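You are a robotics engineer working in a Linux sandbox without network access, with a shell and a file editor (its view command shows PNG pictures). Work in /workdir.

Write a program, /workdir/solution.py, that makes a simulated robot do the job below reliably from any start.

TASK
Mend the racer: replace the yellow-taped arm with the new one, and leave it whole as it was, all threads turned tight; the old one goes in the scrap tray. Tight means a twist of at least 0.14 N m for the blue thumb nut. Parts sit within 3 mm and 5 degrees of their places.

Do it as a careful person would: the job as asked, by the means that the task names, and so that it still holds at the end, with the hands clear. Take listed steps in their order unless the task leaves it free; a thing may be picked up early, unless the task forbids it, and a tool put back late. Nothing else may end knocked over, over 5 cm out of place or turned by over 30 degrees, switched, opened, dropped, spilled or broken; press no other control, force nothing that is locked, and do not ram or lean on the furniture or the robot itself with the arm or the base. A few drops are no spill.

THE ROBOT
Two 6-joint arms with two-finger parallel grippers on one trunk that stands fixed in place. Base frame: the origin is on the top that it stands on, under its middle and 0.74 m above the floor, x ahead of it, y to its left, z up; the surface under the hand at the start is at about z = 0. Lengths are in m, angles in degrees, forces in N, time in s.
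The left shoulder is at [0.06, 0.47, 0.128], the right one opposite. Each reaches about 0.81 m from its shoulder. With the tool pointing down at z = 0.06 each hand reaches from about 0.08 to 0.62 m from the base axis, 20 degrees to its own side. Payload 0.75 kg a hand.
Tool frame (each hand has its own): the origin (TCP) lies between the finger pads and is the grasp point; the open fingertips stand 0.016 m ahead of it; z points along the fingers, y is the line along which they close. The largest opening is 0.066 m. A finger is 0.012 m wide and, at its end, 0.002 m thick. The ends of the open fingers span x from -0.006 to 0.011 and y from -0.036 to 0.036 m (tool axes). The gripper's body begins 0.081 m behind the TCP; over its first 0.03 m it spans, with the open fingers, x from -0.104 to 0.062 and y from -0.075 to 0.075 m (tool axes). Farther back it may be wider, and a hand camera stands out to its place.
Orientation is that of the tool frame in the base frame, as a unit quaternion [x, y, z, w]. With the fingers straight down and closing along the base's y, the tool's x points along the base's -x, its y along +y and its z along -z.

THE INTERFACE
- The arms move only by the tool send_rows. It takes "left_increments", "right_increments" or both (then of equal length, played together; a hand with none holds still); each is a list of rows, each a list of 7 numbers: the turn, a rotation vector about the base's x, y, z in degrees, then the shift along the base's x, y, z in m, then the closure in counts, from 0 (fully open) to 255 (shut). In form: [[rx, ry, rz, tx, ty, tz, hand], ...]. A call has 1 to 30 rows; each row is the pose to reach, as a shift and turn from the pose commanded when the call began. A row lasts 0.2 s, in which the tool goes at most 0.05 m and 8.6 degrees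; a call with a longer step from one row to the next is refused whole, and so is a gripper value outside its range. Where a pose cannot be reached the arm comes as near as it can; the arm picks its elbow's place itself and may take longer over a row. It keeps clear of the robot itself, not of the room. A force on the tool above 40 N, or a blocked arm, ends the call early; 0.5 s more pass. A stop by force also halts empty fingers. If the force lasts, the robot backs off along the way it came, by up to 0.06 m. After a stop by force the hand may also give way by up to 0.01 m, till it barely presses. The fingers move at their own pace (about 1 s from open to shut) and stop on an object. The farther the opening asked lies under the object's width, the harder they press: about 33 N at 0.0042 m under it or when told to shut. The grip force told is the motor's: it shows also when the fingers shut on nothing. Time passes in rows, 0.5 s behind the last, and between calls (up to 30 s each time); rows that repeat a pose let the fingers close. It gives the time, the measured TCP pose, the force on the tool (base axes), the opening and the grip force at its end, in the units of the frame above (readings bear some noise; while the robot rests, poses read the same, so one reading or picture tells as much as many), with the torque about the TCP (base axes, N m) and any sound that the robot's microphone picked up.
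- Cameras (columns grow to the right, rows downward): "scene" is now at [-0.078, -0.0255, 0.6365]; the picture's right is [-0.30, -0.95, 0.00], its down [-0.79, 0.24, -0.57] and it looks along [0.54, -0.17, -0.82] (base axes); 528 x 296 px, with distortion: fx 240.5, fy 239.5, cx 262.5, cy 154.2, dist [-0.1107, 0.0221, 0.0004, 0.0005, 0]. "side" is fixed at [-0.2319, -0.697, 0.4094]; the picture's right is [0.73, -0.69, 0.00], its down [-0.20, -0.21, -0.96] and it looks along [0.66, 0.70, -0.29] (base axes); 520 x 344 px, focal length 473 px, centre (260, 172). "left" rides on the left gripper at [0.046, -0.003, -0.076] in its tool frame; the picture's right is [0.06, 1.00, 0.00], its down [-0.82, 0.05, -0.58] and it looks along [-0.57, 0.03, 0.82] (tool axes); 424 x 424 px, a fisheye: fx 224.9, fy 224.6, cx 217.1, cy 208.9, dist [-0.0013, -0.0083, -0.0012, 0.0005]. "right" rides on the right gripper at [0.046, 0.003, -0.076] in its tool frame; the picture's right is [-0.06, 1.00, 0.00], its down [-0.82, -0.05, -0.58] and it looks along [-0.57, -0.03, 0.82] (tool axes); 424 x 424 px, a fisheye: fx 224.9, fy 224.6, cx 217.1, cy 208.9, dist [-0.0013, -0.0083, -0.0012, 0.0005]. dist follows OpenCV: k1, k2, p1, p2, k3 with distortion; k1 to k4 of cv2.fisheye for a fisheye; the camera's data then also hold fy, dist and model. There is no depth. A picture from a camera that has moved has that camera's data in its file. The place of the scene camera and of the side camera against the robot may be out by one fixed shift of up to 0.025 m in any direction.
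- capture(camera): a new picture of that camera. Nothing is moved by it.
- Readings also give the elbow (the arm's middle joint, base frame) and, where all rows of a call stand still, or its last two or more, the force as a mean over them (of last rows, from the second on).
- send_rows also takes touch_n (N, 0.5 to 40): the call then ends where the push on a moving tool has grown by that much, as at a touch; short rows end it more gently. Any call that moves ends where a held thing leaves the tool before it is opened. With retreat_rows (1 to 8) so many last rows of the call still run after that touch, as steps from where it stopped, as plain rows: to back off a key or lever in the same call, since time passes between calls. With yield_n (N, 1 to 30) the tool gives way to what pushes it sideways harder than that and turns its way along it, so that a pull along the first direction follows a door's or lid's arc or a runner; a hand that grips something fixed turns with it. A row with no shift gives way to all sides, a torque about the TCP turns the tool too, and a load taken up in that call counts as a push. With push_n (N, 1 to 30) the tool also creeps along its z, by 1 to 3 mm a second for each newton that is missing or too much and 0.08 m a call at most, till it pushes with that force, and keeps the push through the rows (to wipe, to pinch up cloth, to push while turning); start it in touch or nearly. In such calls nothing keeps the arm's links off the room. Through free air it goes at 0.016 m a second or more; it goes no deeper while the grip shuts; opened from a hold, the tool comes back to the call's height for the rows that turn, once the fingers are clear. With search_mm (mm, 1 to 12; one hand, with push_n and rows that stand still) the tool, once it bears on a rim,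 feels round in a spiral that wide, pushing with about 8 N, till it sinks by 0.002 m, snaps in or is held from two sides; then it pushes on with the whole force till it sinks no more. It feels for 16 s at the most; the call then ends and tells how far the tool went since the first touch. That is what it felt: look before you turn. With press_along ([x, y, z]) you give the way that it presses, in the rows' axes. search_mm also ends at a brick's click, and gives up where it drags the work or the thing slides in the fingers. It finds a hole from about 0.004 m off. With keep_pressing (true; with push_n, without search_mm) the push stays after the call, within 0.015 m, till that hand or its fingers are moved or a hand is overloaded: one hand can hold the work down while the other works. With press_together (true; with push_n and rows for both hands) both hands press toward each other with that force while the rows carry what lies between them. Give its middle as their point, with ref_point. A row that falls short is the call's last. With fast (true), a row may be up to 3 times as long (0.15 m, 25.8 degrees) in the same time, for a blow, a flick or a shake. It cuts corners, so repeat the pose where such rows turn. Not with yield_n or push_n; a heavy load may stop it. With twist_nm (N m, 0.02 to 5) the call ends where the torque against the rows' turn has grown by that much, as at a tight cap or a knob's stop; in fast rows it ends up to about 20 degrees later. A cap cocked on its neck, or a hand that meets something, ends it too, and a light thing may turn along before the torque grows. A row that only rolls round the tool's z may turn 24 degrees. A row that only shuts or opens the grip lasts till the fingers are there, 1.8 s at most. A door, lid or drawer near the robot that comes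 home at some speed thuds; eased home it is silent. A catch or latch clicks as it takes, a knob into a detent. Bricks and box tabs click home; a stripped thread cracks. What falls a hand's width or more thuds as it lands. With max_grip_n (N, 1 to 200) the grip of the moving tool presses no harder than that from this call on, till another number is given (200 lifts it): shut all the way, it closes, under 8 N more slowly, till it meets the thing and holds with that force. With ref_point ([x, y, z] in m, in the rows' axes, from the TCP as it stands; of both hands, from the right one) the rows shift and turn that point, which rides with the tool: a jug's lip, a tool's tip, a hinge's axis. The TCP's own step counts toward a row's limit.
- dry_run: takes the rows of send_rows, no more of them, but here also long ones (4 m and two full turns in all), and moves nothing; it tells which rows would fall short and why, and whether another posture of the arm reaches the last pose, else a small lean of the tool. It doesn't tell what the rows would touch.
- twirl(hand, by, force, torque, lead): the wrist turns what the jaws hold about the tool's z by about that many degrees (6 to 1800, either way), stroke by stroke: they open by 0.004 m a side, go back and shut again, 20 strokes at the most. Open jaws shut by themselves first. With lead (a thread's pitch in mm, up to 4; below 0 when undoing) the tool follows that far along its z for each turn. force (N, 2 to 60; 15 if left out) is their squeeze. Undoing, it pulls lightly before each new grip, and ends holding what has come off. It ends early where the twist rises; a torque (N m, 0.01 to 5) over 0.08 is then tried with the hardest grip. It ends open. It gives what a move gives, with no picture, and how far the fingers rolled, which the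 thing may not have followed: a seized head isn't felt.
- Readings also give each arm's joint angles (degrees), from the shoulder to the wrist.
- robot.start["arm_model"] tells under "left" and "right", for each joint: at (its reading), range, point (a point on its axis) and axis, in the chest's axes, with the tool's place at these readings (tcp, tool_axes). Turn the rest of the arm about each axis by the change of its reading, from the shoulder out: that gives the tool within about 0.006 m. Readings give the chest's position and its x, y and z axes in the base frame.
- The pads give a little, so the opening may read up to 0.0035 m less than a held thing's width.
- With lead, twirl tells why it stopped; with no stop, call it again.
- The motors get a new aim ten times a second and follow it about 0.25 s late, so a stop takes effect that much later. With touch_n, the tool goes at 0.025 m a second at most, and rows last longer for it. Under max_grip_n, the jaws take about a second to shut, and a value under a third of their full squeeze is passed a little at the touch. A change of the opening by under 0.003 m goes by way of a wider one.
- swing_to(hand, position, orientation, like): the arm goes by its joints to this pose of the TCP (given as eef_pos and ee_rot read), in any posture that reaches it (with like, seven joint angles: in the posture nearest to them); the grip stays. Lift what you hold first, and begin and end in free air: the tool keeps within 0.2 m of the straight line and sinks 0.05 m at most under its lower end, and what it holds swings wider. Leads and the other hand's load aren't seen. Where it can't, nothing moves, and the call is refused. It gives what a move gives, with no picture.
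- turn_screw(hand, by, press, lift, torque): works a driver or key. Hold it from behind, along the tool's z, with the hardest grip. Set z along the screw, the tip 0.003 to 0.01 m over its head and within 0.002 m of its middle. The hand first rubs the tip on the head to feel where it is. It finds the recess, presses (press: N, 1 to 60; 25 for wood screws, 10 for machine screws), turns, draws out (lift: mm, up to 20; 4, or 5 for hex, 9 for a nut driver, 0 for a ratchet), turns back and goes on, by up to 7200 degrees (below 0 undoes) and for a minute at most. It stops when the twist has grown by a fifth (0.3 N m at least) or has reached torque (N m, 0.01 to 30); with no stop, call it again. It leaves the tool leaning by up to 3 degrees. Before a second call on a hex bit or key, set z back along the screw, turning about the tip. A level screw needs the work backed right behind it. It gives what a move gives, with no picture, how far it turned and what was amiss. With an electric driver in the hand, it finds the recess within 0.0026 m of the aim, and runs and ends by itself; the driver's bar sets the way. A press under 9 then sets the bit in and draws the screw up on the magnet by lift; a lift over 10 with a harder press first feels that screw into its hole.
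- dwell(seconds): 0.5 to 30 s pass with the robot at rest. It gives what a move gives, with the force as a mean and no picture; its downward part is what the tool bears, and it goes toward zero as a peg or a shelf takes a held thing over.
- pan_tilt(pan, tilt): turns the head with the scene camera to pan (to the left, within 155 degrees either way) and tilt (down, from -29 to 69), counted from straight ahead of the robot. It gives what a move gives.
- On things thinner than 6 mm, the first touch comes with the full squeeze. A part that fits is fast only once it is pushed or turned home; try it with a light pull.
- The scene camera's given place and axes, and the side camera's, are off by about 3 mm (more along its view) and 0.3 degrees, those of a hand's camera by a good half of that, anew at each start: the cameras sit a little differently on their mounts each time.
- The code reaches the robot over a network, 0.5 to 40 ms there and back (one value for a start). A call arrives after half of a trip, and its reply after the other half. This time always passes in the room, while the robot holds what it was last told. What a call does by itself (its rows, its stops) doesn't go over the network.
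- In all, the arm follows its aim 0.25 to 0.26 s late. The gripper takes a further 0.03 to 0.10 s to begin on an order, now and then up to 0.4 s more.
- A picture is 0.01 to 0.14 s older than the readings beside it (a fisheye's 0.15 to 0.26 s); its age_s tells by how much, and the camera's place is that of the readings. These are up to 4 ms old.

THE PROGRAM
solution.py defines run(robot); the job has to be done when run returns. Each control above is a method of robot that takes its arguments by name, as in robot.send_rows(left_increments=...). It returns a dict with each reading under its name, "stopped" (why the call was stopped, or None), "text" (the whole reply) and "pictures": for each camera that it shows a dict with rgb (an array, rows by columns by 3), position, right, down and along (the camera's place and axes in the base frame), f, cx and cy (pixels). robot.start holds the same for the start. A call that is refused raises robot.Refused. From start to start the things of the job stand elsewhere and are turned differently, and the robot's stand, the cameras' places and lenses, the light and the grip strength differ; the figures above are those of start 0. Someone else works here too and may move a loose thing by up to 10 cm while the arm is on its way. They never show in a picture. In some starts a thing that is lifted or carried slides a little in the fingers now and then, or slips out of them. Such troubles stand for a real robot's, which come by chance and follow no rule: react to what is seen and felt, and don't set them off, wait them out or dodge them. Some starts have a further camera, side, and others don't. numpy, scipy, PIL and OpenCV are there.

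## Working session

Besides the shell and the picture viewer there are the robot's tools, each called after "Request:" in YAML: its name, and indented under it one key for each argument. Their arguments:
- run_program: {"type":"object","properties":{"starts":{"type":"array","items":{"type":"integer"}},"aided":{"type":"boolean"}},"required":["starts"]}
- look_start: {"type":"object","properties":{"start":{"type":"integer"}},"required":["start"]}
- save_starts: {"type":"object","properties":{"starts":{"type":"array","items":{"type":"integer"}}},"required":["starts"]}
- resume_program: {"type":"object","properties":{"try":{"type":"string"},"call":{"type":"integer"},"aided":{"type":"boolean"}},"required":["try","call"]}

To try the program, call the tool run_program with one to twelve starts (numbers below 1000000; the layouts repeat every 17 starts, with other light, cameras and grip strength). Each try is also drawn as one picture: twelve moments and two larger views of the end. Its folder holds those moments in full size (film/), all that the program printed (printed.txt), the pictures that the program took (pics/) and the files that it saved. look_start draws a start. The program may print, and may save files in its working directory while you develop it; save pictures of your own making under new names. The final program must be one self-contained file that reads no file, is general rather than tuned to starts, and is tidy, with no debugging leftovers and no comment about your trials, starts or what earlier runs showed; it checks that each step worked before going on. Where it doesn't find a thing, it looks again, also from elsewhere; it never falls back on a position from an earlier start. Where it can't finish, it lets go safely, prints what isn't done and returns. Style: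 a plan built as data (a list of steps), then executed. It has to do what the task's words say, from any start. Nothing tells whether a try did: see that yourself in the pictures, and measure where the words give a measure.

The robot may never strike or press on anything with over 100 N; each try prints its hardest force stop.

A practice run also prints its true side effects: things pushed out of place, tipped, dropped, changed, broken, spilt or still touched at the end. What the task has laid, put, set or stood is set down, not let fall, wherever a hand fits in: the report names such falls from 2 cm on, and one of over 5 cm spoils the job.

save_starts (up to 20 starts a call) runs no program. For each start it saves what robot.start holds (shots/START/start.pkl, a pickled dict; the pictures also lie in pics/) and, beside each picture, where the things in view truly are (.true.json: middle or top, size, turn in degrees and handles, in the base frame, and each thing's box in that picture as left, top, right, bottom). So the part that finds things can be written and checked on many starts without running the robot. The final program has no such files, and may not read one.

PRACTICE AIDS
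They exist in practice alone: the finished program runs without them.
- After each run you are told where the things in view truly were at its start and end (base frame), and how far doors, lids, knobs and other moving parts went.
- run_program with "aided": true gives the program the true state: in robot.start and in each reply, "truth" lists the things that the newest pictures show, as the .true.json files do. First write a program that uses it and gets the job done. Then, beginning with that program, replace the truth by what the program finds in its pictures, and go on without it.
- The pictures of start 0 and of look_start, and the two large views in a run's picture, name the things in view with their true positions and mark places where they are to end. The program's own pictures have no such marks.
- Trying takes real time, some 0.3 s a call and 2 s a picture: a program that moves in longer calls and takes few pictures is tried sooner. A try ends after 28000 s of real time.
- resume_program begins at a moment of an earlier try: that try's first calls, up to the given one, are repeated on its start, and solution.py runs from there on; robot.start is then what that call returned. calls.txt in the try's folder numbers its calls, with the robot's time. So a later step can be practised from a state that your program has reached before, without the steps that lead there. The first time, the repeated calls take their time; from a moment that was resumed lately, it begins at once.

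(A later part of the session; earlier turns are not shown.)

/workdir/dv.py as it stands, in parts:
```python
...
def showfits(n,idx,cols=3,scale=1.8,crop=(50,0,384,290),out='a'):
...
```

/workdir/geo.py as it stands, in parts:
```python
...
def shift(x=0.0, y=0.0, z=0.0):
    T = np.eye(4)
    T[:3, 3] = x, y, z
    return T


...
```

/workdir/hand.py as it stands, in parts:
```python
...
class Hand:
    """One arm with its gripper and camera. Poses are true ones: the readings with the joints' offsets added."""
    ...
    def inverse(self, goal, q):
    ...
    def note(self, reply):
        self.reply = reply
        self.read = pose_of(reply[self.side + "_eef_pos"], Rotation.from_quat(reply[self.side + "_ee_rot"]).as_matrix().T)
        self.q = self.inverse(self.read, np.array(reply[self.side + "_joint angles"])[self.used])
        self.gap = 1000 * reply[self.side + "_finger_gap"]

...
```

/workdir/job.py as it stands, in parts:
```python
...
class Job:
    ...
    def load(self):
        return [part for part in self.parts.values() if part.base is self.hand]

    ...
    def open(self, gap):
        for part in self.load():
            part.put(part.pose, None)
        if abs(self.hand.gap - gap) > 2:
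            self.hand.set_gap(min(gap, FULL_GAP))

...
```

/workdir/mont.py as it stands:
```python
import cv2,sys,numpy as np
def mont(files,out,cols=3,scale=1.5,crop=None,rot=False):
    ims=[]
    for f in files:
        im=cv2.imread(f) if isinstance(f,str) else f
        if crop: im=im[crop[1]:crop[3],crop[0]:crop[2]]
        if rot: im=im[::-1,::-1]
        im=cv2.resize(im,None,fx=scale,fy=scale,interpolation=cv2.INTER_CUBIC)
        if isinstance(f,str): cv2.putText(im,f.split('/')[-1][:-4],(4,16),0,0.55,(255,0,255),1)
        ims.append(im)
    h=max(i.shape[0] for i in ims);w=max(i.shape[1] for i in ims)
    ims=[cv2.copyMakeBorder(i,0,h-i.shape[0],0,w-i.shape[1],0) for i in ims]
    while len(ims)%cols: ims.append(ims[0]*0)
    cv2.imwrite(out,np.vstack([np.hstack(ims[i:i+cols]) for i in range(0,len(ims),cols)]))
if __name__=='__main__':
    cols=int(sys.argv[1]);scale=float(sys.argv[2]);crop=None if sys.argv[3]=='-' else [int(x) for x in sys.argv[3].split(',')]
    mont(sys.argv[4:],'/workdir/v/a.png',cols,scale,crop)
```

```bash
cd /workdir; grep -vE "spot|  x |cal " runs/013_start0/trace.txt | cut -c1-170 | head -70
```

```text
  18   28.8 tape [np.float32(0.0), np.float32(0.0), np.float32(1.0), np.float32(0.0)]
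  20   32.5 body 0.83/44 at [ 336.9 -133.  0. -0. -0. -1.1] by [ 1.1 -0.1 0. ] [-0. -0. -0.3]
  22   36.8 body 0.00/0 at [ 335.8 -132.9 0.  0.  0. -0.8] by [0. 0. 0.] [0. 0. 0.]
  24   41.1 body 0.71/34 at [ 336.4 -133.1 0.  0.  0. -0.6] by [ 0.6 -0.3 0. ] [0. 0. 0.2]
  27   45.1 body 0.83/45 at [ 337.2 -132.9 0.1 0. -0. -1.1] by [ 1.4 -0. 0.1] [ 0. -0. -0.2]
  29   49.4 body 0.00/0 at [ 335.8 -132.9 0.  0.  0. -0.8] by [0. 0. 0.] [0. 0. 0.]
  31   54.5 body 0.79/35 at [ 335.2 -132.3 -0. -0.  0. -2. ] by [-0.6 0.5 -0. ] [-0. 0. -1.2]
  33   57.7 body 0.00/0 at [ 335.8 -132.9 0.  0.  0. -0.8] by [0. 0. 0.] [0. 0. 0.]
  33   57.7 === surveyed
  37   64.4 body 0.91/100 at [ 335.4 -132.6 0. -0.  0.1 -0.9] by [-0.4 0.2 0. ] [-0. 0.1 -0.1]
  37   64.4 canopy 0.96/313 at [ 335.4 -132.8 0. -0.1 0.1 -1. ] by [-0. -0.1 0. ] [-0.1 0. -0.1]
  39   66.4 body 0.88/84 at [ 335.2 -133.1 -0. -0.  0.1 -0.8] by [-0.2 -0.5 -0.1] [-0. -0. 0.1]
  39   66.4 canopy 0.93/367 at [ 335. -133.3 0.2 -0.2 0.3 -0.9] by [-0.2 -0. 0.2] [-0.1 0.2 0. ]
  42   72.1 ! send_rows ['heard: pop']
  43   72.1 body 0.83/31 at [ 334.2 -133.8 0.2 -0.  0. -0.8] by [-1.1 -0.7 0.2] [-0. -0. 0.]
  43   72.1 canopy 0.84/372 at [ 334.5 -134.5 22.7 -0.6 0.5 -1. ] by [0.1 0.3 0.1] [-0.1 -0. -0. ]
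  47   78.2 body 0.00/0 at [ 335.2 -133.1 -0. -0.  0.1 -0.8] by [0. 0. 0.] [0. 0. 0.]
  47   78.2 canopy 0.88/404 at [283.6 53.2 -9.6 -0.8 0.2 0.2] by [ 0.3 0.1 -0.1] [ 0.1 -0.2 0. ]
  51   82.9 body 0.00/0 at [ 335.2 -133.1 -0. -0.  0.1 -0.8] by [0. 0. 0.] [0. 0. 0.]
  51   82.9 canopy 0.91/324 at [286.1 59.9 -27.2 0.2 -0.1 0.1] by [ 1.2 2.5 -3.6] [-0.2 0.1 -0.1]
  51   82.9 === canopy
  57   92.0 body 0.48/68 at [ 335.5 -133.7 -0.1 -0. -0. -3.5] by [ 0.3 -0.6 -0. ] [ 0. -0.1 -2.7]
  61   95.7 body 0.97/130 at [ 335.2 -133.2 0.2 0.1 0. -0.9] by [-0. -0.1 0.3] [ 0.1 -0. -0. ]
  61   95.7 regrip [ -0.7   -0.55 -10.85]
  65  103.3 stroke 21.1 [0.1, 0.04, -0.04] None
  68  107.6 body 0.32/41 at [ 335.9 -131.7 -0. -0. -0. -3.1] by [ 0.7 1.5 -0.3] [-0.1 -0. -2.2]
  68  107.6 regrip [ 0.91 -1.95 -0.68]
  71  113.8 stroke 20.8 [0.07, 0.04, -0.03] None
  74  118.3 body 0.32/42 at [ 335.6 -132.5 -0. -0. -0. -3.1] by [ 0.4 0.7 -0.3] [-0.1 -0. -2.2]
  74  118.3 regrip [ 0.27 -1.03 -0.41]
  76  122.9 stroke 20.4 [0.04, 0.03, -0.01] None
  79  127.2 body 0.34/42 at [ 336. -132.6 0. -0. -0. -3.1] by [ 0.9 0.6 -0.2] [-0.1 -0. -2.2]
  79  127.2 regrip [-0.62 -0.72 -0.4 ]
  81  131.7 stroke 20.4 [0.06, 0.04, -0.06] None
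  84  136.0 body 0.32/43 at [ 336. -131.7 -0.1 -0. -0. -3. ] by [ 0.8 1.6 -0.3] [-0.1 -0. -2.2]
  84  136.0 regrip [-1.4  -1.42 -0.17]
  87  141.9 stroke 20.8 [-0.04, -0.02, -0.03] None
  90  146.1 body 0.35/46 at [ 335.9 -132.5 -0.1 -0. -0. -3.1] by [ 0.8 0.7 -0.3] [-0.1 -0. -2.2]
  90  146.1 regrip [-0.54 -1.51 -0.46]
  93  152.0 stroke 20.9 [0.05, 0.05, -0.07] None
  96  156.3 body 0.40/50 at [ 335. -133.3 -0.1 -0. -0. -3.4] by [-0.2 -0.1 -0.3] [-0.1 -0. -2.6]
  96  156.3 regrip [ 0.8  -1.01 -0.67]
  99  162.4 stroke 21.0 [0.0, -0.03, -0.02] None
 102  166.7 body 0.32/43 at [ 335.1 -132.2 -0.3 -0.  0. -2.8] by [-0. 1. -0.5] [-0.1 0. -1.9]
 102  166.7 regrip [-0.66 -1.5  -0.51]
 105  172.8 stroke 21.1 [0.0, -0.03, -0.02] None
 107  174.8 body 0.66/53 at [ 335.5 -132.3 0.1 0.  0. -0.2] by [ 0.4 0.9 -0.1] [-0.1 -0. 0.7]
 107  174.8 front nut 0.65/17 at [ 291.5 -132.2 29.  0.1 0.1 -1. ] by [ 0. 0. -0.1] [-0.1 0.1 -0.1]
 107  174.8 Traceback (most recent call last):
  File "/workdir/devh.py", line 57, in run
    try: f(robot)
         ~^^^^^^^
  File "solution.py", line 10, in run
    j.unscrew(P['front nut']); devh.checkpoint(j,'nut')
    ~~~~~~~~~^^^^^^^^^^^^^^^^
  File "/workdir/job.py", line 376, in unscrew
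    self.set_down(nut, self.route(nut, nut.pose, goals, True, [hand], inv(nut.local)[None])[2])
                       ~~~~~~~~~~~~~~~~~~~~~~~~~~~~~~~~~~~~~~~~~~~~~~~~~~~~~~~~~~~~~~~~~~~~^^^
TypeError: 'NoneType' object is not subscriptable
```

```bash
cd /workdir && python -c "
from dv import *
showfits('013_start0',['39','57','61','68','107','47'],3,1.5,(30,0,400,330))
"
```

```text
(no output)
```

View /workdir/v/a.png

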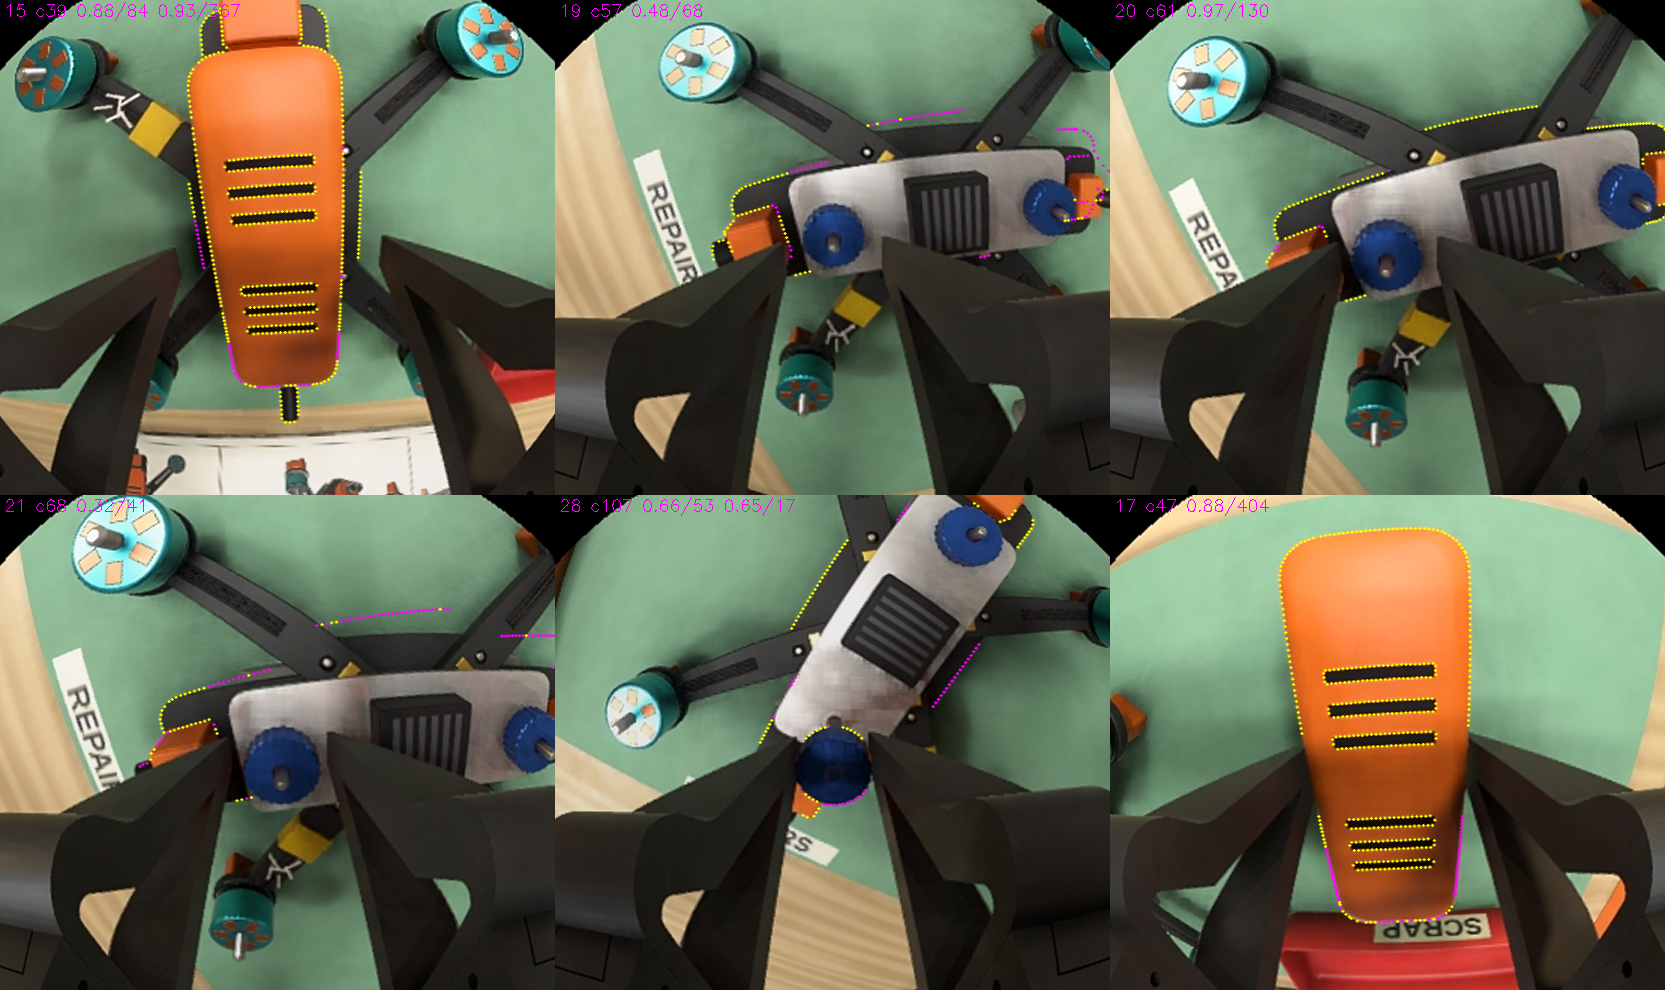

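```bash
cd /workdir && cat > sysid.py <<'E'
import pickle,sys,glob
from hand import *
from dv import *
class R: pass
def data(d):
    st=int(d.split('start')[-1]); r=R(); r.start=pickle.load(open('shots/0/start.pkl','rb')); out=[]
    H={s:Hand(r,s) for s in ('right','left')}; C={}
    for e in pickle.load(open(d+'/log.pkl','rb')):
        if e['kind']=='shot': continue
        o=e['o']; k=e['k']
        if e['kind']=='swing_to':
            T=shift(*np.array(k['position'])*1000); T[:3,:3]=Rotation.from_quat(k['orientation']).as_matrix(); C[k['hand']]=T; H[k['hand']].note(o); continue
        for s,h in H.items():
            rows=k.get(s+'_increments')
            if not rows or s not in C: continue
            q0=h.q; h.note(o)
            if o['stopped']: del C[s]; continue
            def ap(r_):
                T=C[s].copy(); T[:3,3]+=np.array(r_[3:6])*1000; T[:3,:3]=Rotation.from_rotvec(r_[:3],degrees=True).as_matrix()@T[:3,:3]; return T
            if len(rows)>=4 and rows[-2]==rows[-3] and rows[-1]!=rows[-2]:
                cp,cr=h.inverse(ap(rows[-2]),h.q),h.inverse(ap(rows[-1]),h.q)
                out.append(dict(n=e['n'],q=h.q,r=cp-h.q,lead=cp-cr,dq=h.q-q0,rows=len(rows),side=s,gap=h.gap,h=h))
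            C[s]=ap(rows[-1])
    return out
if __name__=='__main__':
    for d in sys.argv[1:]:
        D=data(glob.glob(f'runs/{d}')[0])
        for x in D: print(x['n'],x['rows'],x['q'][1:3].round(),'dq',x['dq'][:3].round(1),'r',x['r'][:5])
E
python sysid.py 013_start0 | head -50
```

```text
3 15 [16. 69.] dq [ 29.1  49.1 -46.1] r [ 0.1  -0.72 -0.54  0.04 -0.3 ]
5 6 [19. 77.] dq [-0.6  3.5  7.8] r [-0.24 -0.17 -0.29  0.07  0.05]
8 6 [32. 65.] dq [  7.8  12.8 -11.9] r [ 0.1   0.01 -1.51 -0.26  0.12]
10 16 [16. 92.] dq [ -6.8 -16.3  26.8] r [-0.29 -1.48 -0.37  0.17  0.24]
13 5 [13. 97.] dq [-1.4 -2.8  5.2] r [-0.1  -1.66  0.01  0.1  -0.13]
16 7 [18. 83.] dq [-10.6   5.2 -13.7] r [-0.2  -0.34 -1.22  0.08  0.24]
19 13 [42. 29.] dq [ 16.6  24.1 -54.4] r [ 0.09  0.38 -2.46 -0.13  0.64]
21 9 [49. 30.] dq [-1.4  6.4  1.5] r [-0.13 -0.16 -1.13  0.02 -0.07]
23 15 [39. 36.] dq [ 4.7 -9.6  5.5] r [ 0.28 -1.96 -0.59  0.01 -0.05]
26 4 [44. 27.] dq [-1.7  5.  -9.9] r [-0.13 -0.77 -0.92  0.19  0.06]
28 7 [49. 29.] dq [-2.9  5.7  2.1] r [-0.11 -1.02  0.02 -0.01 -0.86]
30 19 [-1. 94.] dq [-31.9 -50.2  64.9] r [-0.43 -1.51  0.25  0.08 -0.03]
32 8 [  3. 106.] dq [-7.8  3.4 12.3] r [-0.16 -0.31  0.05 -0.06 -0.46]
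35 13 [18. 90.] dq [ 34.5  15.5 -16.2] r [ 0.21 -0.21 -1.08 -0.12 -0.21]
38 6 [19. 92.] dq [0.  1.5 2.2] r [ 0.01 -0.08 -0.34 -0.04 -0.05]
40 6 [21. 93.] dq [-0.   1.7  1.3] r [-0.07 -0.17 -0.06 -0.07 -0.21]
42 8 [20. 91.] dq [ 0.  -1.6 -2.1] r [-0.03 -1.79 -1.27  0.05  0.17]
44 5 [19. 89.] dq [-0.1 -0.7 -1.6] r [ 0.06 -1.99 -1.25 -0.02  0.06]
45 11 [52. 32.] dq [ 16.3  33.  -57.6] r [ 0.14 -0.15 -2.33  0.07  0.83]
46 5 [52. 40.] dq [-0.   0.2  8.3] r [-0.21 -1.51 -0.17  0.04 -0.4 ]
48 7 [52. 43.] dq [-0.  -0.   2.7] r [-0.21 -0.77  0.49 -0.01 -0.66]
50 6 [52. 36.] dq [-0.1 -0.3 -6.4] r [-0.01 -2.19  0.01 -0.11 -0.35]
52 5 [53. 29.] dq [-0.   1.4 -6.7] r [-0.03 -1.36  0.47 -0.18 -0.97]
53 11 [13. 98.] dq [-11.3 -40.4  68.6] r [ 0.08 -1.45 -0.25 -0.02  0.15]
54 4 [14. 99.] dq [0.3 0.9 1.3] r [ 0.29  0.07 -0.65 -0.02  0.05]
58 5 [ 15. 100.] dq [0.  1.4 0.9] r [ 0.14 -0.25 -0.32  0.12 -0.01]
59 4 [ 16. 100.] dq [-0.   0.3  0. ] r [ 0.1  -0.5  -0.41  0.2   0.17]
62 5 [ 16. 101.] dq [-0.   0.6  0.9] r [ 0.12 -0.22 -0.12  0.09 -0.26]
63 4 [ 16. 101.] dq [0.1 0.1 0.4] r [ 0.09 -0.17 -0.41  0.05 -0.07]
69 4 [ 16. 101.] dq [-0.1  0.1 -0.1] r [-0.2  -0.2  -1.08  0.03  0.02]
85 4 [ 16. 101.] dq [ 0. -0.  0.] r [ 0.23 -0.5  -0.91 -0.09  0.24]
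91 4 [ 16. 101.] dq [ 0.1 -0.   0.1] r [-0.04 -0.89 -0.36 -0.05  0.06]
97 4 [ 16. 101.] dq [-0.  0.  0.] r [-0.28 -0.21 -0.54  0.13 -0.15]
103 4 [ 16. 101.] dq [ 0.  -0.1  0.1] r [-0.05 -0.82 -0.37 -0.17  0.06]
106 7 [14. 99.] dq [-0.1 -1.9 -2.2] r [ 0.03 -1.54 -1.17 -0.07  0.19]
```

```bash
cd /workdir && ls && wc -l *.py && cat geo.py sight.py
```

```text
P1.json
V.pkl
__pycache__
ba.py
devh.py
dump.py
dv.py
ed.py
exphead.py
fake.py
geo.py
hand.py
job.py
kin0.py
lib0.py
model0.py
mont.py
parts.py
pics
runs
shots
sight.py
solution.py
start0
sysid.py
t1.py
t2.py
t3.py
t4.py
t5.py
t6.py
t7.py
tf.py
trk0.py
v
   28 ba.py
   61 devh.py
   10 dump.py
   39 dv.py
    9 ed.py
   14 exphead.py
    5 fake.py
  161 geo.py
  168 hand.py
  376 job.py
   23 kin0.py
   38 lib0.py
   49 model0.py
   17 mont.py
  147 parts.py
  203 sight.py
   12 solution.py
   28 sysid.py
   12 t1.py
   23 t2.py
   10 t3.py
   22 t4.py
    4 t5.py
   10 t6.py
   22 t7.py
   29 tf.py
   82 trk0.py
 1602 total
import copy
import functools

import cv2
import numpy as np
from scipy.optimize import least_squares
from scipy.spatial.transform import Rotation


def turn(axis, degrees):
    T = np.eye(4)
    T[:3, :3] = Rotation.from_euler(axis, degrees, degrees=True).as_matrix()
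    return T


def shift(x=0.0, y=0.0, z=0.0):
    T = np.eye(4)
    T[:3, 3] = x, y, z
    return T


def inv(T):
    out = np.eye(4)
    out[:3, :3] = T[:3, :3].T
    out[:3, 3] = -T[:3, :3].T @ T[:3, 3]
    return out


def carry(T, points):
    return np.asarray(points, float) @ T[:3, :3].T + T[:3, 3]


def step(v):
    """The pose with shift v[:3] and rotation vector v[3:] (degrees)."""
    T = shift(*v[:3])
    T[:3, :3] = Rotation.from_rotvec(v[3:], degrees=True).as_matrix()
    return T


def unstep(T):
    return np.r_[T[:3, 3], Rotation.from_matrix(T[:3, :3]).as_rotvec(degrees=True)]


def unit(v):
    return v / (np.linalg.norm(v, axis=-1, keepdims=True) + 1e-12)


def between(a, b, share):
    return a @ step(share * unstep(inv(a) @ b))


def tilt(pose):
    """The angle between the pose's z and the vertical."""
    return np.degrees(np.arccos(np.clip(pose[..., 2, 2], -1, 1)))


def heading(pose):
    return np.degrees(np.arctan2(pose[1, 0], pose[0, 0]))


class Lens:
    """Maps between pixels and directions in a camera's own frame."""

    def __init__(self, pic):
        self.f = np.array([pic["f"], pic.get("fy", pic["f"])], float)
        self.c = np.array([pic["cx"], pic["cy"]], float)
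        self.size = np.array(pic["rgb"].shape[1::-1])
        self.fisheye = pic.get("model") == "fisheye"
        k = np.r_[pic.get("dist", []), np.zeros(5)]
        self.angle = a = np.linspace(0, 1.5 if self.fisheye else 1.1, 2000)
        if self.fisheye:
            self.radius = a * (1 + k[0] * a**2 + k[1] * a**4 + k[2] * a**6 + k[3] * a**8)
        else:
            r = np.tan(a)
            self.radius = np.maximum.accumulate(r * (1 + k[0] * r**2 + k[1] * r**4 + k[4] * r**6))

    def pixels(self, p):
        rho = np.hypot(p[..., 0], p[..., 1]) + 1e-12
        r = np.interp(np.arctan2(rho, p[..., 2]), self.angle, self.radius, right=9.0)
        return p[..., :2] * (r / rho)[..., None] * self.f + self.c

    def rays(self, uv):
        d = (np.asarray(uv, float) - self.c) / self.f
        r = np.hypot(d[..., 0], d[..., 1]) + 1e-12
        a = np.interp(r, self.radius, self.angle)
        return np.concatenate([d * (np.sin(a) / r)[..., None], np.cos(a)[..., None]], -1)

    def sees(self, uv, margin=3):
        ok = np.all((uv > margin) & (uv < self.size - 1 - margin), -1)
        if self.fisheye:
            ok &= np.linalg.norm(uv - self.c, axis=-1) < 238 - margin
        return ok


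def disc(radius, n=24):
    a = (np.arange(n) + 0.5) * 2 * np.pi / n
    return radius / np.cos(np.pi / n / 1.3) * np.c_[np.cos(a), np.sin(a)]


def rect(x0, x1, width, corner=0.0):
    """Outline from x0 to x1, centred in y, with rounded corners."""
    a = np.radians(np.linspace(0, 90, 5) if corner else [0.0])
    w = width / 2 - corner
    centres = [(x1 - corner, w), (x0 + corner, w), (x0 + corner, -w), (x1 - corner, -w)]
    return np.vstack([c + corner * np.c_[np.cos(a + k * np.pi / 2), np.sin(a + k * np.pi / 2)]
                      for k, c in enumerate(np.array(centres))])


class Solid:
    """A convex body through outlines stacked along z; rings are (z, outline)."""

    def __init__(self, stuff, rings, at=np.eye(4), traced=True):
        self.stuff, self.traced = stuff, traced
        v = carry(at, np.array([np.c_[o, np.full(len(o), z)] for z, o in rings]))
        m, n = v.shape[:2]
        nxt = np.roll(v, -1, 1)
        side = unit(np.cross(nxt[1:] - v[:-1], v[1:] - nxt[:-1]))
        up = np.tile(at[:3, 2], (1, n, 1))
        bands = np.concatenate([-up, side, up])
        self.normals = np.vstack([side.reshape(-1, 3), -at[:3, 2], at[:3, 2]])
        self.offsets = (v.reshape(-1, 3) @ self.normals.T).max(0)
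        self.corners = v.reshape(-1, 3)
        self.centre = (self.corners.max(0) + self.corners.min(0)) / 2
        self.radius = np.linalg.norm(self.corners - self.centre, axis=1).max()
        rims = np.stack([v, nxt, bands[:-1], bands[1:]], 2).reshape(-1, 4, 3)
        seams = np.stack([v[:-1], v[1:], side, np.roll(side, 1, 1)], 2).reshape(-1, 4, 3)
        self.edges = np.vstack([rims, seams])

    def moved(self, T):
        other = copy.copy(self)
        other.normals, other.centre, other.corners = self.normals @ T[:3, :3].T, carry(T, self.centre), carry(T, self.corners)
        other.offsets = self.offsets + other.normals @ T[:3, 3]
        other.edges = self.edges @ T[:3, :3].T + np.outer([1, 1, 0, 0], T[:3, 3])
        return other

    def distance(self, points, limit):
        """The least distance of the points from the body, limit at the most."""
        near = points[np.linalg.norm(points - self.centre, axis=1) < self.radius + limit]
        return (near @ self.normals.T - self.offsets).max(1).min(initial=limit)

    def frame(self, spacing=3.0):
        """Points along the body's edges."""
        return np.vstack([np.linspace(a, b, int(np.linalg.norm(b - a) / spacing) + 1, endpoint=False)
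                          for a, b in self.edges[:, :2]])

    def hit(self, eye, rays):
        """Distance along each ray to the body, inf where it misses."""
        out = np.full(len(rays), np.inf)
        c = self.centre - eye
        near = np.flatnonzero(c @ c - np.maximum(rays @ c, 0) ** 2 < self.radius**2)
        if len(near):
            slope = rays[near] @ self.normals.T
            t = (self.offsets - self.normals @ eye) / np.where(slope == 0, 1e-12, slope)
            enter = np.where(slope < 0, t, 0).max(1)
            leave = np.where(slope >= 0, t, np.inf).min(1)
            out[near] = np.where((enter < leave) & (enter > 0), enter, np.inf)
        return out


def prism(stuff, outline, z0, z1, at=np.eye(4), traced=True):
    return Solid(stuff, [(z0, outline), (z1, outline)], at, traced)
from geo import *

PAINT = {
    "ground": (115, 160, 120), "dark": (50, 48, 47), "orange": (215, 110, 45), "teal": (25, 130, 130),
    "copper": (175, 100, 55), "steel": (170, 165, 160), "yellow": (200, 165, 55), "silver": (200, 198, 195),
    "blue": (45, 85, 175), "rib": (100, 100, 105), "red": (190, 50, 45), 
    "wood": (190, 160, 110), "mixed": (0, 0, 0),
}
TINT = {
    "ground": (90, 155, 0.14, 0.5, 66, 999), "dark": (0, 360, 0, 0.5, 0, 100), "orange": (11, 34, 0.52, 1, 50, 999),
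    "teal": (156, 200, 0.3, 1, 30, 999), "copper": (10, 45, 0.2, 1, 50, 999), "yellow": (38, 60, 0.55, 1, 70, 999),
    "silver": (0, 360, 0, 0.18, 70, 999), "blue": (203, 245, 0.45, 1, 30, 999), "rib": (0, 360, 0, 0.25, 0, 170),
    "red": (-15, 12, 0.5, 1, 50, 999), "wood": (28, 65, 0.2, 0.58, 70, 999),
}
STUFF = {name: k for k, name in enumerate(PAINT)}
RGB = np.array(list(PAINT.values()), np.float32)
WIDE = ((16, 7), (10, 4), (6, 2), (4, 1), (3, 0.7))
NEAR = WIDE[1:]
BLOOM = 0.5


def cast(scene, eye, rays):
    """For each ray: the distance to the first solid, its running number and its stuff."""
    depth, who, stuff = np.full(len(rays), np.inf), np.full(len(rays), -1), np.zeros(len(rays), int)
    k = 0
    for solids, pose in scene:
        start, local = carry(inv(pose), eye), rays @ pose[:3, :3]
        for solid in solids:
            t = solid.hit(start, local)
            first = t < depth
            depth[first], who[first], stuff[first] = t[first], k, STUFF[solid.stuff]
            k += 1
    return depth, who, stuff


def seen_from_above(solids, pose, count=150):
    """Evenly spread points of the solids' upper side, and their stuff."""
    corners = carry(pose, np.vstack([s.corners for s in solids]))
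    grid = np.mgrid[0:1:61j, 0:1:61j, 0:1].reshape(3, -1).T * np.ptp(corners, axis=0) + corners.min(0)
    eye = corners.mean(0) + [0, 0, 3000]
    rays = unit(grid - eye)
    depth, _, stuff = cast([(solids, pose)], eye, rays)
    chosen = np.random.default_rng(0).permutation(np.flatnonzero(np.isfinite(depth) & (stuff != STUFF["mixed"])))[:count]
    return eye + rays[chosen] * depth[chosen, None], stuff[chosen]


class Fit:
    """A part's pose as found in a picture, with the share and the number of outline points that agree."""

    def __init__(self, pose, share=0.0, count=0.0):
        self.pose, self.share, self.count = pose, share, count


class View:
    """A picture and the pose of the camera that took it. A scene is a list of (solids, pose)."""

    def __init__(self, pic, eye):
        self.lens, self.eye = Lens(pic), eye
        rgb = pic["rgb"].astype(np.float32)
        r, g, b = cv2.blur(rgb, (5, 5))[::3, ::3].reshape(-1, 3).T
        board = (g > 1.06 * r) & (g > 1.04 * b) & (g < 2.2 * r) & (g > 45) & (g < 250)
        if board.sum() > 150:
            board &= g >= np.percentile(g[board], 40)
            rgb *= RGB[0] / np.median([r[board], g[board], b[board]], 1).astype(np.float32)
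        self.rgb = rgb

    def tints(self):
        """For each stuff, a map of the pixels that have its colour."""
        h, s, v = cv2.split(cv2.cvtColor(np.maximum(cv2.GaussianBlur(self.rgb, (0, 0), 0.7), 1), cv2.COLOR_RGB2HSV))
        maps = np.zeros((len(PAINT), *h.shape), bool)
        for name, (h0, h1, s0, s1, v0, v1) in TINT.items():
            maps[STUFF[name]] = ((h - h0) % 360 <= h1 - h0) & (s >= s0) & (s <= s1) & (v >= v0) & (v <= v1)
        maps[STUFF["dark"]] &= ~maps[STUFF["ground"]]
        return maps

    def pixels(self, points):
        return self.lens.pixels(carry(inv(self.eye), points))

    def rays(self, uv):
        return self.lens.rays(uv) @ self.eye[:3, :3].T

    def on_level(self, uv, z):
        """Where the rays of these pixels meet the level z."""
        rays = self.rays(uv)
        return self.eye[:3, 3] + rays * ((z - self.eye[2, 3]) / np.minimum(rays[..., 2:], -1e-3))

    def cast(self, scene, uv):
        return cast(scene, self.eye[:3, 3], self.rays(uv))

    def expected(self, scene):
        """The stuff that the scene puts at each pixel."""
        height, width = self.rgb.shape[:2]
        v, u = np.mgrid[1.5:height:4, 1.5:width:4]
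        stuff = self.cast(scene, np.c_[u.ravel(), v.ravel()])[2].reshape(u.shape).astype(np.uint8)
        return cv2.resize(stuff, (width, height), interpolation=cv2.INTER_NEAREST)

    def guesses(self, solids, key, rests, others, allowed, count=4):
        """The resting poses in which the solids' colours agree best with the picture, with their scores."""
        tints, known = self.tints(), self.expected(others)
        bare = tints[STUFF["ground"]] | tints[STUFF["wood"]]
        taken = np.array([cv2.dilate(np.uint8(known == k), np.ones((5, 5))) > 0 for k in range(len(PAINT))])
        size = int(85 * self.lens.f[0] / self.eye[2, 3])
        filled = cv2.morphologyEx(np.uint8(~bare), cv2.MORPH_CLOSE, np.ones((5, 5)))
        large = cv2.morphologyEx(filled, cv2.MORPH_OPEN, cv2.getStructuringElement(cv2.MORPH_ELLIPSE, (size, size)))
        blind = taken[STUFF["mixed"]] | (large > 0)
        merit = np.where(tints, ~taken, np.where(bare, -1, 0.5 * (known == 0)))
        merit = np.array([cv2.blur(np.float32(m * ~blind), (3, 3)) for m in merit])
        seeds = cv2.blur(np.float32(tints[STUFF[key]] & ~taken[STUFF[key]] & ~blind), (13, 13)) > 0.02
        seeds = np.argwhere(seeds)[:, ::-1]
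        found = []
        for rest in rests:
            points, stuff = seen_from_above(solids, rest)
            anchor = points[stuff == STUFF[key]].mean(0)
            places = np.unique(np.round(self.on_level(seeds, anchor[2]) / 4) * [4, 4, 0], axis=0)
            places = places[allowed(places)]
            places = places[::len(places) // 1500 + 1]
            for yaw in range(0, 360 * bool(len(places)), 10):
                spin = turn("z", yaw) @ shift(-anchor[0], -anchor[1])
                uv = self.pixels(places[:, None] + carry(spin, points))
                u, v = np.moveaxis(np.clip(np.round(uv).astype(int), 0, self.lens.size - 1), -1, 0)
                scores = (merit[stuff, v, u] * self.lens.sees(uv)).mean(1)
                found += [(scores[k], shift(*places[k]) @ spin @ rest) for k in np.argsort(-scores)[:3]]
        corners, best = np.vstack([s.corners[::6] for s in solids]), []
        for score, pose in sorted(found, key=lambda f: -f[0]):
            if score > 0.15 and len(best) < count and all(
                    np.linalg.norm(carry(pose, corners) - carry(other, corners), axis=1).mean() > 12 for _, other in best):
                best.append((score, pose))
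        return best

    def outline(self, solids, pose, others, spacing=3.0):
        """Visible points of the solids' outlines: place on the part, pixel, normal, stuff inside and outside."""
        edges = np.vstack([s.edges for s in solids])
        owner = np.concatenate([np.full(len(s.edges), k if s.traced else -9) for k, s in enumerate(solids)])
        sight = edges[:, 0] - carry(inv(pose), self.eye[:3, 3])
        rim = np.flatnonzero(((sight * edges[:, 2]).sum(1) * (sight * edges[:, 3]).sum(1) < 0) & (owner >= 0))
        ends = self.pixels(carry(pose, edges[rim, :2]))
        length = np.minimum(np.linalg.norm(ends[:, 0] - ends[:, 1], axis=1), 300) / spacing
        run = np.r_[0, np.cumsum(length)]
        marks = np.arange(0.5, run[-1])
        j = np.searchsorted(run, marks) - 1
        e, part = rim[j], (marks - run[j]) / length[j]
        way = edges[e, 1] - edges[e, 0]
        points = edges[e, 0] + part[:, None] * way
        uv = self.pixels(carry(pose, points))
        along = unit(self.pixels(carry(pose, points + 0.05 * unit(way))) - uv)
        normal = along[:, ::-1] * [1, -1]
        outward = self.pixels(carry(pose, points + 0.05 * unit(edges[e, 2] + edges[e, 3]))) - uv
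        normal *= np.sign((normal * outward).sum(1))[:, None]
        probes = [(-1.2, 0), (-1, 1.2), (-1, -1.2), (1.2, 0), (1.2, 1.2), (1.2, -1.2), (2.5, 0)]
        depth, who, stuff = (a.reshape(len(probes), -1) for a in self.cast(
            [(solids, pose)] + others, np.vstack([uv + a * normal + b * along for a, b in probes])))
        ok = self.lens.sees(uv, 5) & (who[0] == owner[e]) & (depth[3] > depth[0] - 3)
        ok &= (stuff[:3] == stuff[0]).all(0) & (stuff[3:] == stuff[3]).all(0) & (stuff[3] != STUFF["mixed"])
        ok &= np.linalg.norm(RGB[stuff[0]] - RGB[stuff[3]], axis=1) > 45
        self.dev = e[ok], part[ok]  # DEV
        return points[ok], uv[ok], normal[ok], stuff[0][ok], stuff[3][ok]

    def edges_near(self, uv, normal, inner, outer, reach):
        """Offsets and weights of the fitting colour steps along each normal."""
        s = np.arange(-reach - 2.5, reach + 2.6, 0.5)
        profile = 0
        for side in (-0.8, 0, 0.8):
            q = (uv[:, None] + s[:, None] * normal[:, None] + side * normal[:, None, ::-1] * [-1, 1]).astype(np.float32)
            profile = profile + cv2.remap(self.rgb, q[..., 0], q[..., 1], cv2.INTER_CUBIC, None, cv2.BORDER_REPLICATE) / 3
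        jump, inside, outside, s = profile[:, 2:-6] - profile[:, 6:-2], profile[:, :-8], profile[:, 8:], s[4:-4]
        size = np.linalg.norm(jump, axis=2) + 1e-6
        known = (RGB[inner] - RGB[outer])[:, None]
        wanted = np.where((outer == 0)[:, None, None], RGB[inner][:, None] - outside, known)
        agree = np.maximum((jump * unit(wanted)).sum(2) / size, 0)
        strength = np.minimum(size / (0.3 * np.linalg.norm(known, axis=2)), 1) * agree**2
        left, mid, right = size[:, :-2], size[:, 1:-1], size[:, 2:]
        peak = (mid >= left) & (mid > right) & (mid > 10)
        a, b = inside.mean(2)[:, 1:-1] + 1, outside.mean(2)[:, 1:-1] + 1
        offset = s[1:-1] + peak * 0.25 * (left - right) / np.where(peak, left - 2 * mid + right, 1)
        return offset - BLOOM * (a - b) / (abs(a) + abs(b)), peak * strength[:, 1:-1]

    def fit(self, solids, pose, others, spread, axes=np.eye(3), stages=NEAR, prior=None):
        """Moves the solids till their outlines lie on the picture's edges.

        spread says how far the pose may be from the prior: three shifts and three turns along the given axes.
        """
        frame = shift(*carry(pose, np.mean([s.centre for s in solids], 0)))
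        frame[:3, :3] = axes
        held = inv(frame) @ (pose if prior is None else prior)
        x, firm = unstep(inv(frame) @ pose @ inv(held)), 1 / np.square(spread)
        for reach, sigma in stages:
            points, uv, normal, inner, outer = self.outline(solids, pose, others)
            if len(points) < 8:
                return Fit(pose)
            offset, weight = self.edges_near(uv, normal, inner, outer, reach)
            for _ in range(4):
                now, *moved = [((self.pixels(carry(frame @ step(x + d) @ held, points)) - uv) * normal).sum(1)
                               for d in np.r_[np.zeros((1, 6)), 0.01 * np.eye(6)]]
                slope = (np.array(moved) - now).T / 0.01
                votes = weight * np.exp(-0.5 * ((offset - now[:, None]) / sigma) ** 2)
                best = np.arange(len(votes)), votes.argmax(1)
                w = votes[best] / (2 * sigma**2)
                x += np.linalg.solve(slope.T @ (slope * w[:, None]) + np.diag(firm),
                                     slope.T @ (w * (offset[best] - now)) - firm * x)
            pose = frame @ step(x) @ held
        good = np.minimum(votes[best] / 0.4, 1)
        self.last = dict(uv=uv + now[:, None] * normal, sc=votes[best], res=offset[best] - now, X=points, n=normal, a=inner, b=outer, e=self.dev[0], fr=self.dev[1], H=slope.T @ (slope * w[:, None]) + np.diag(firm))  # DEV
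        return Fit(pose, good.mean(), good.sum())
```

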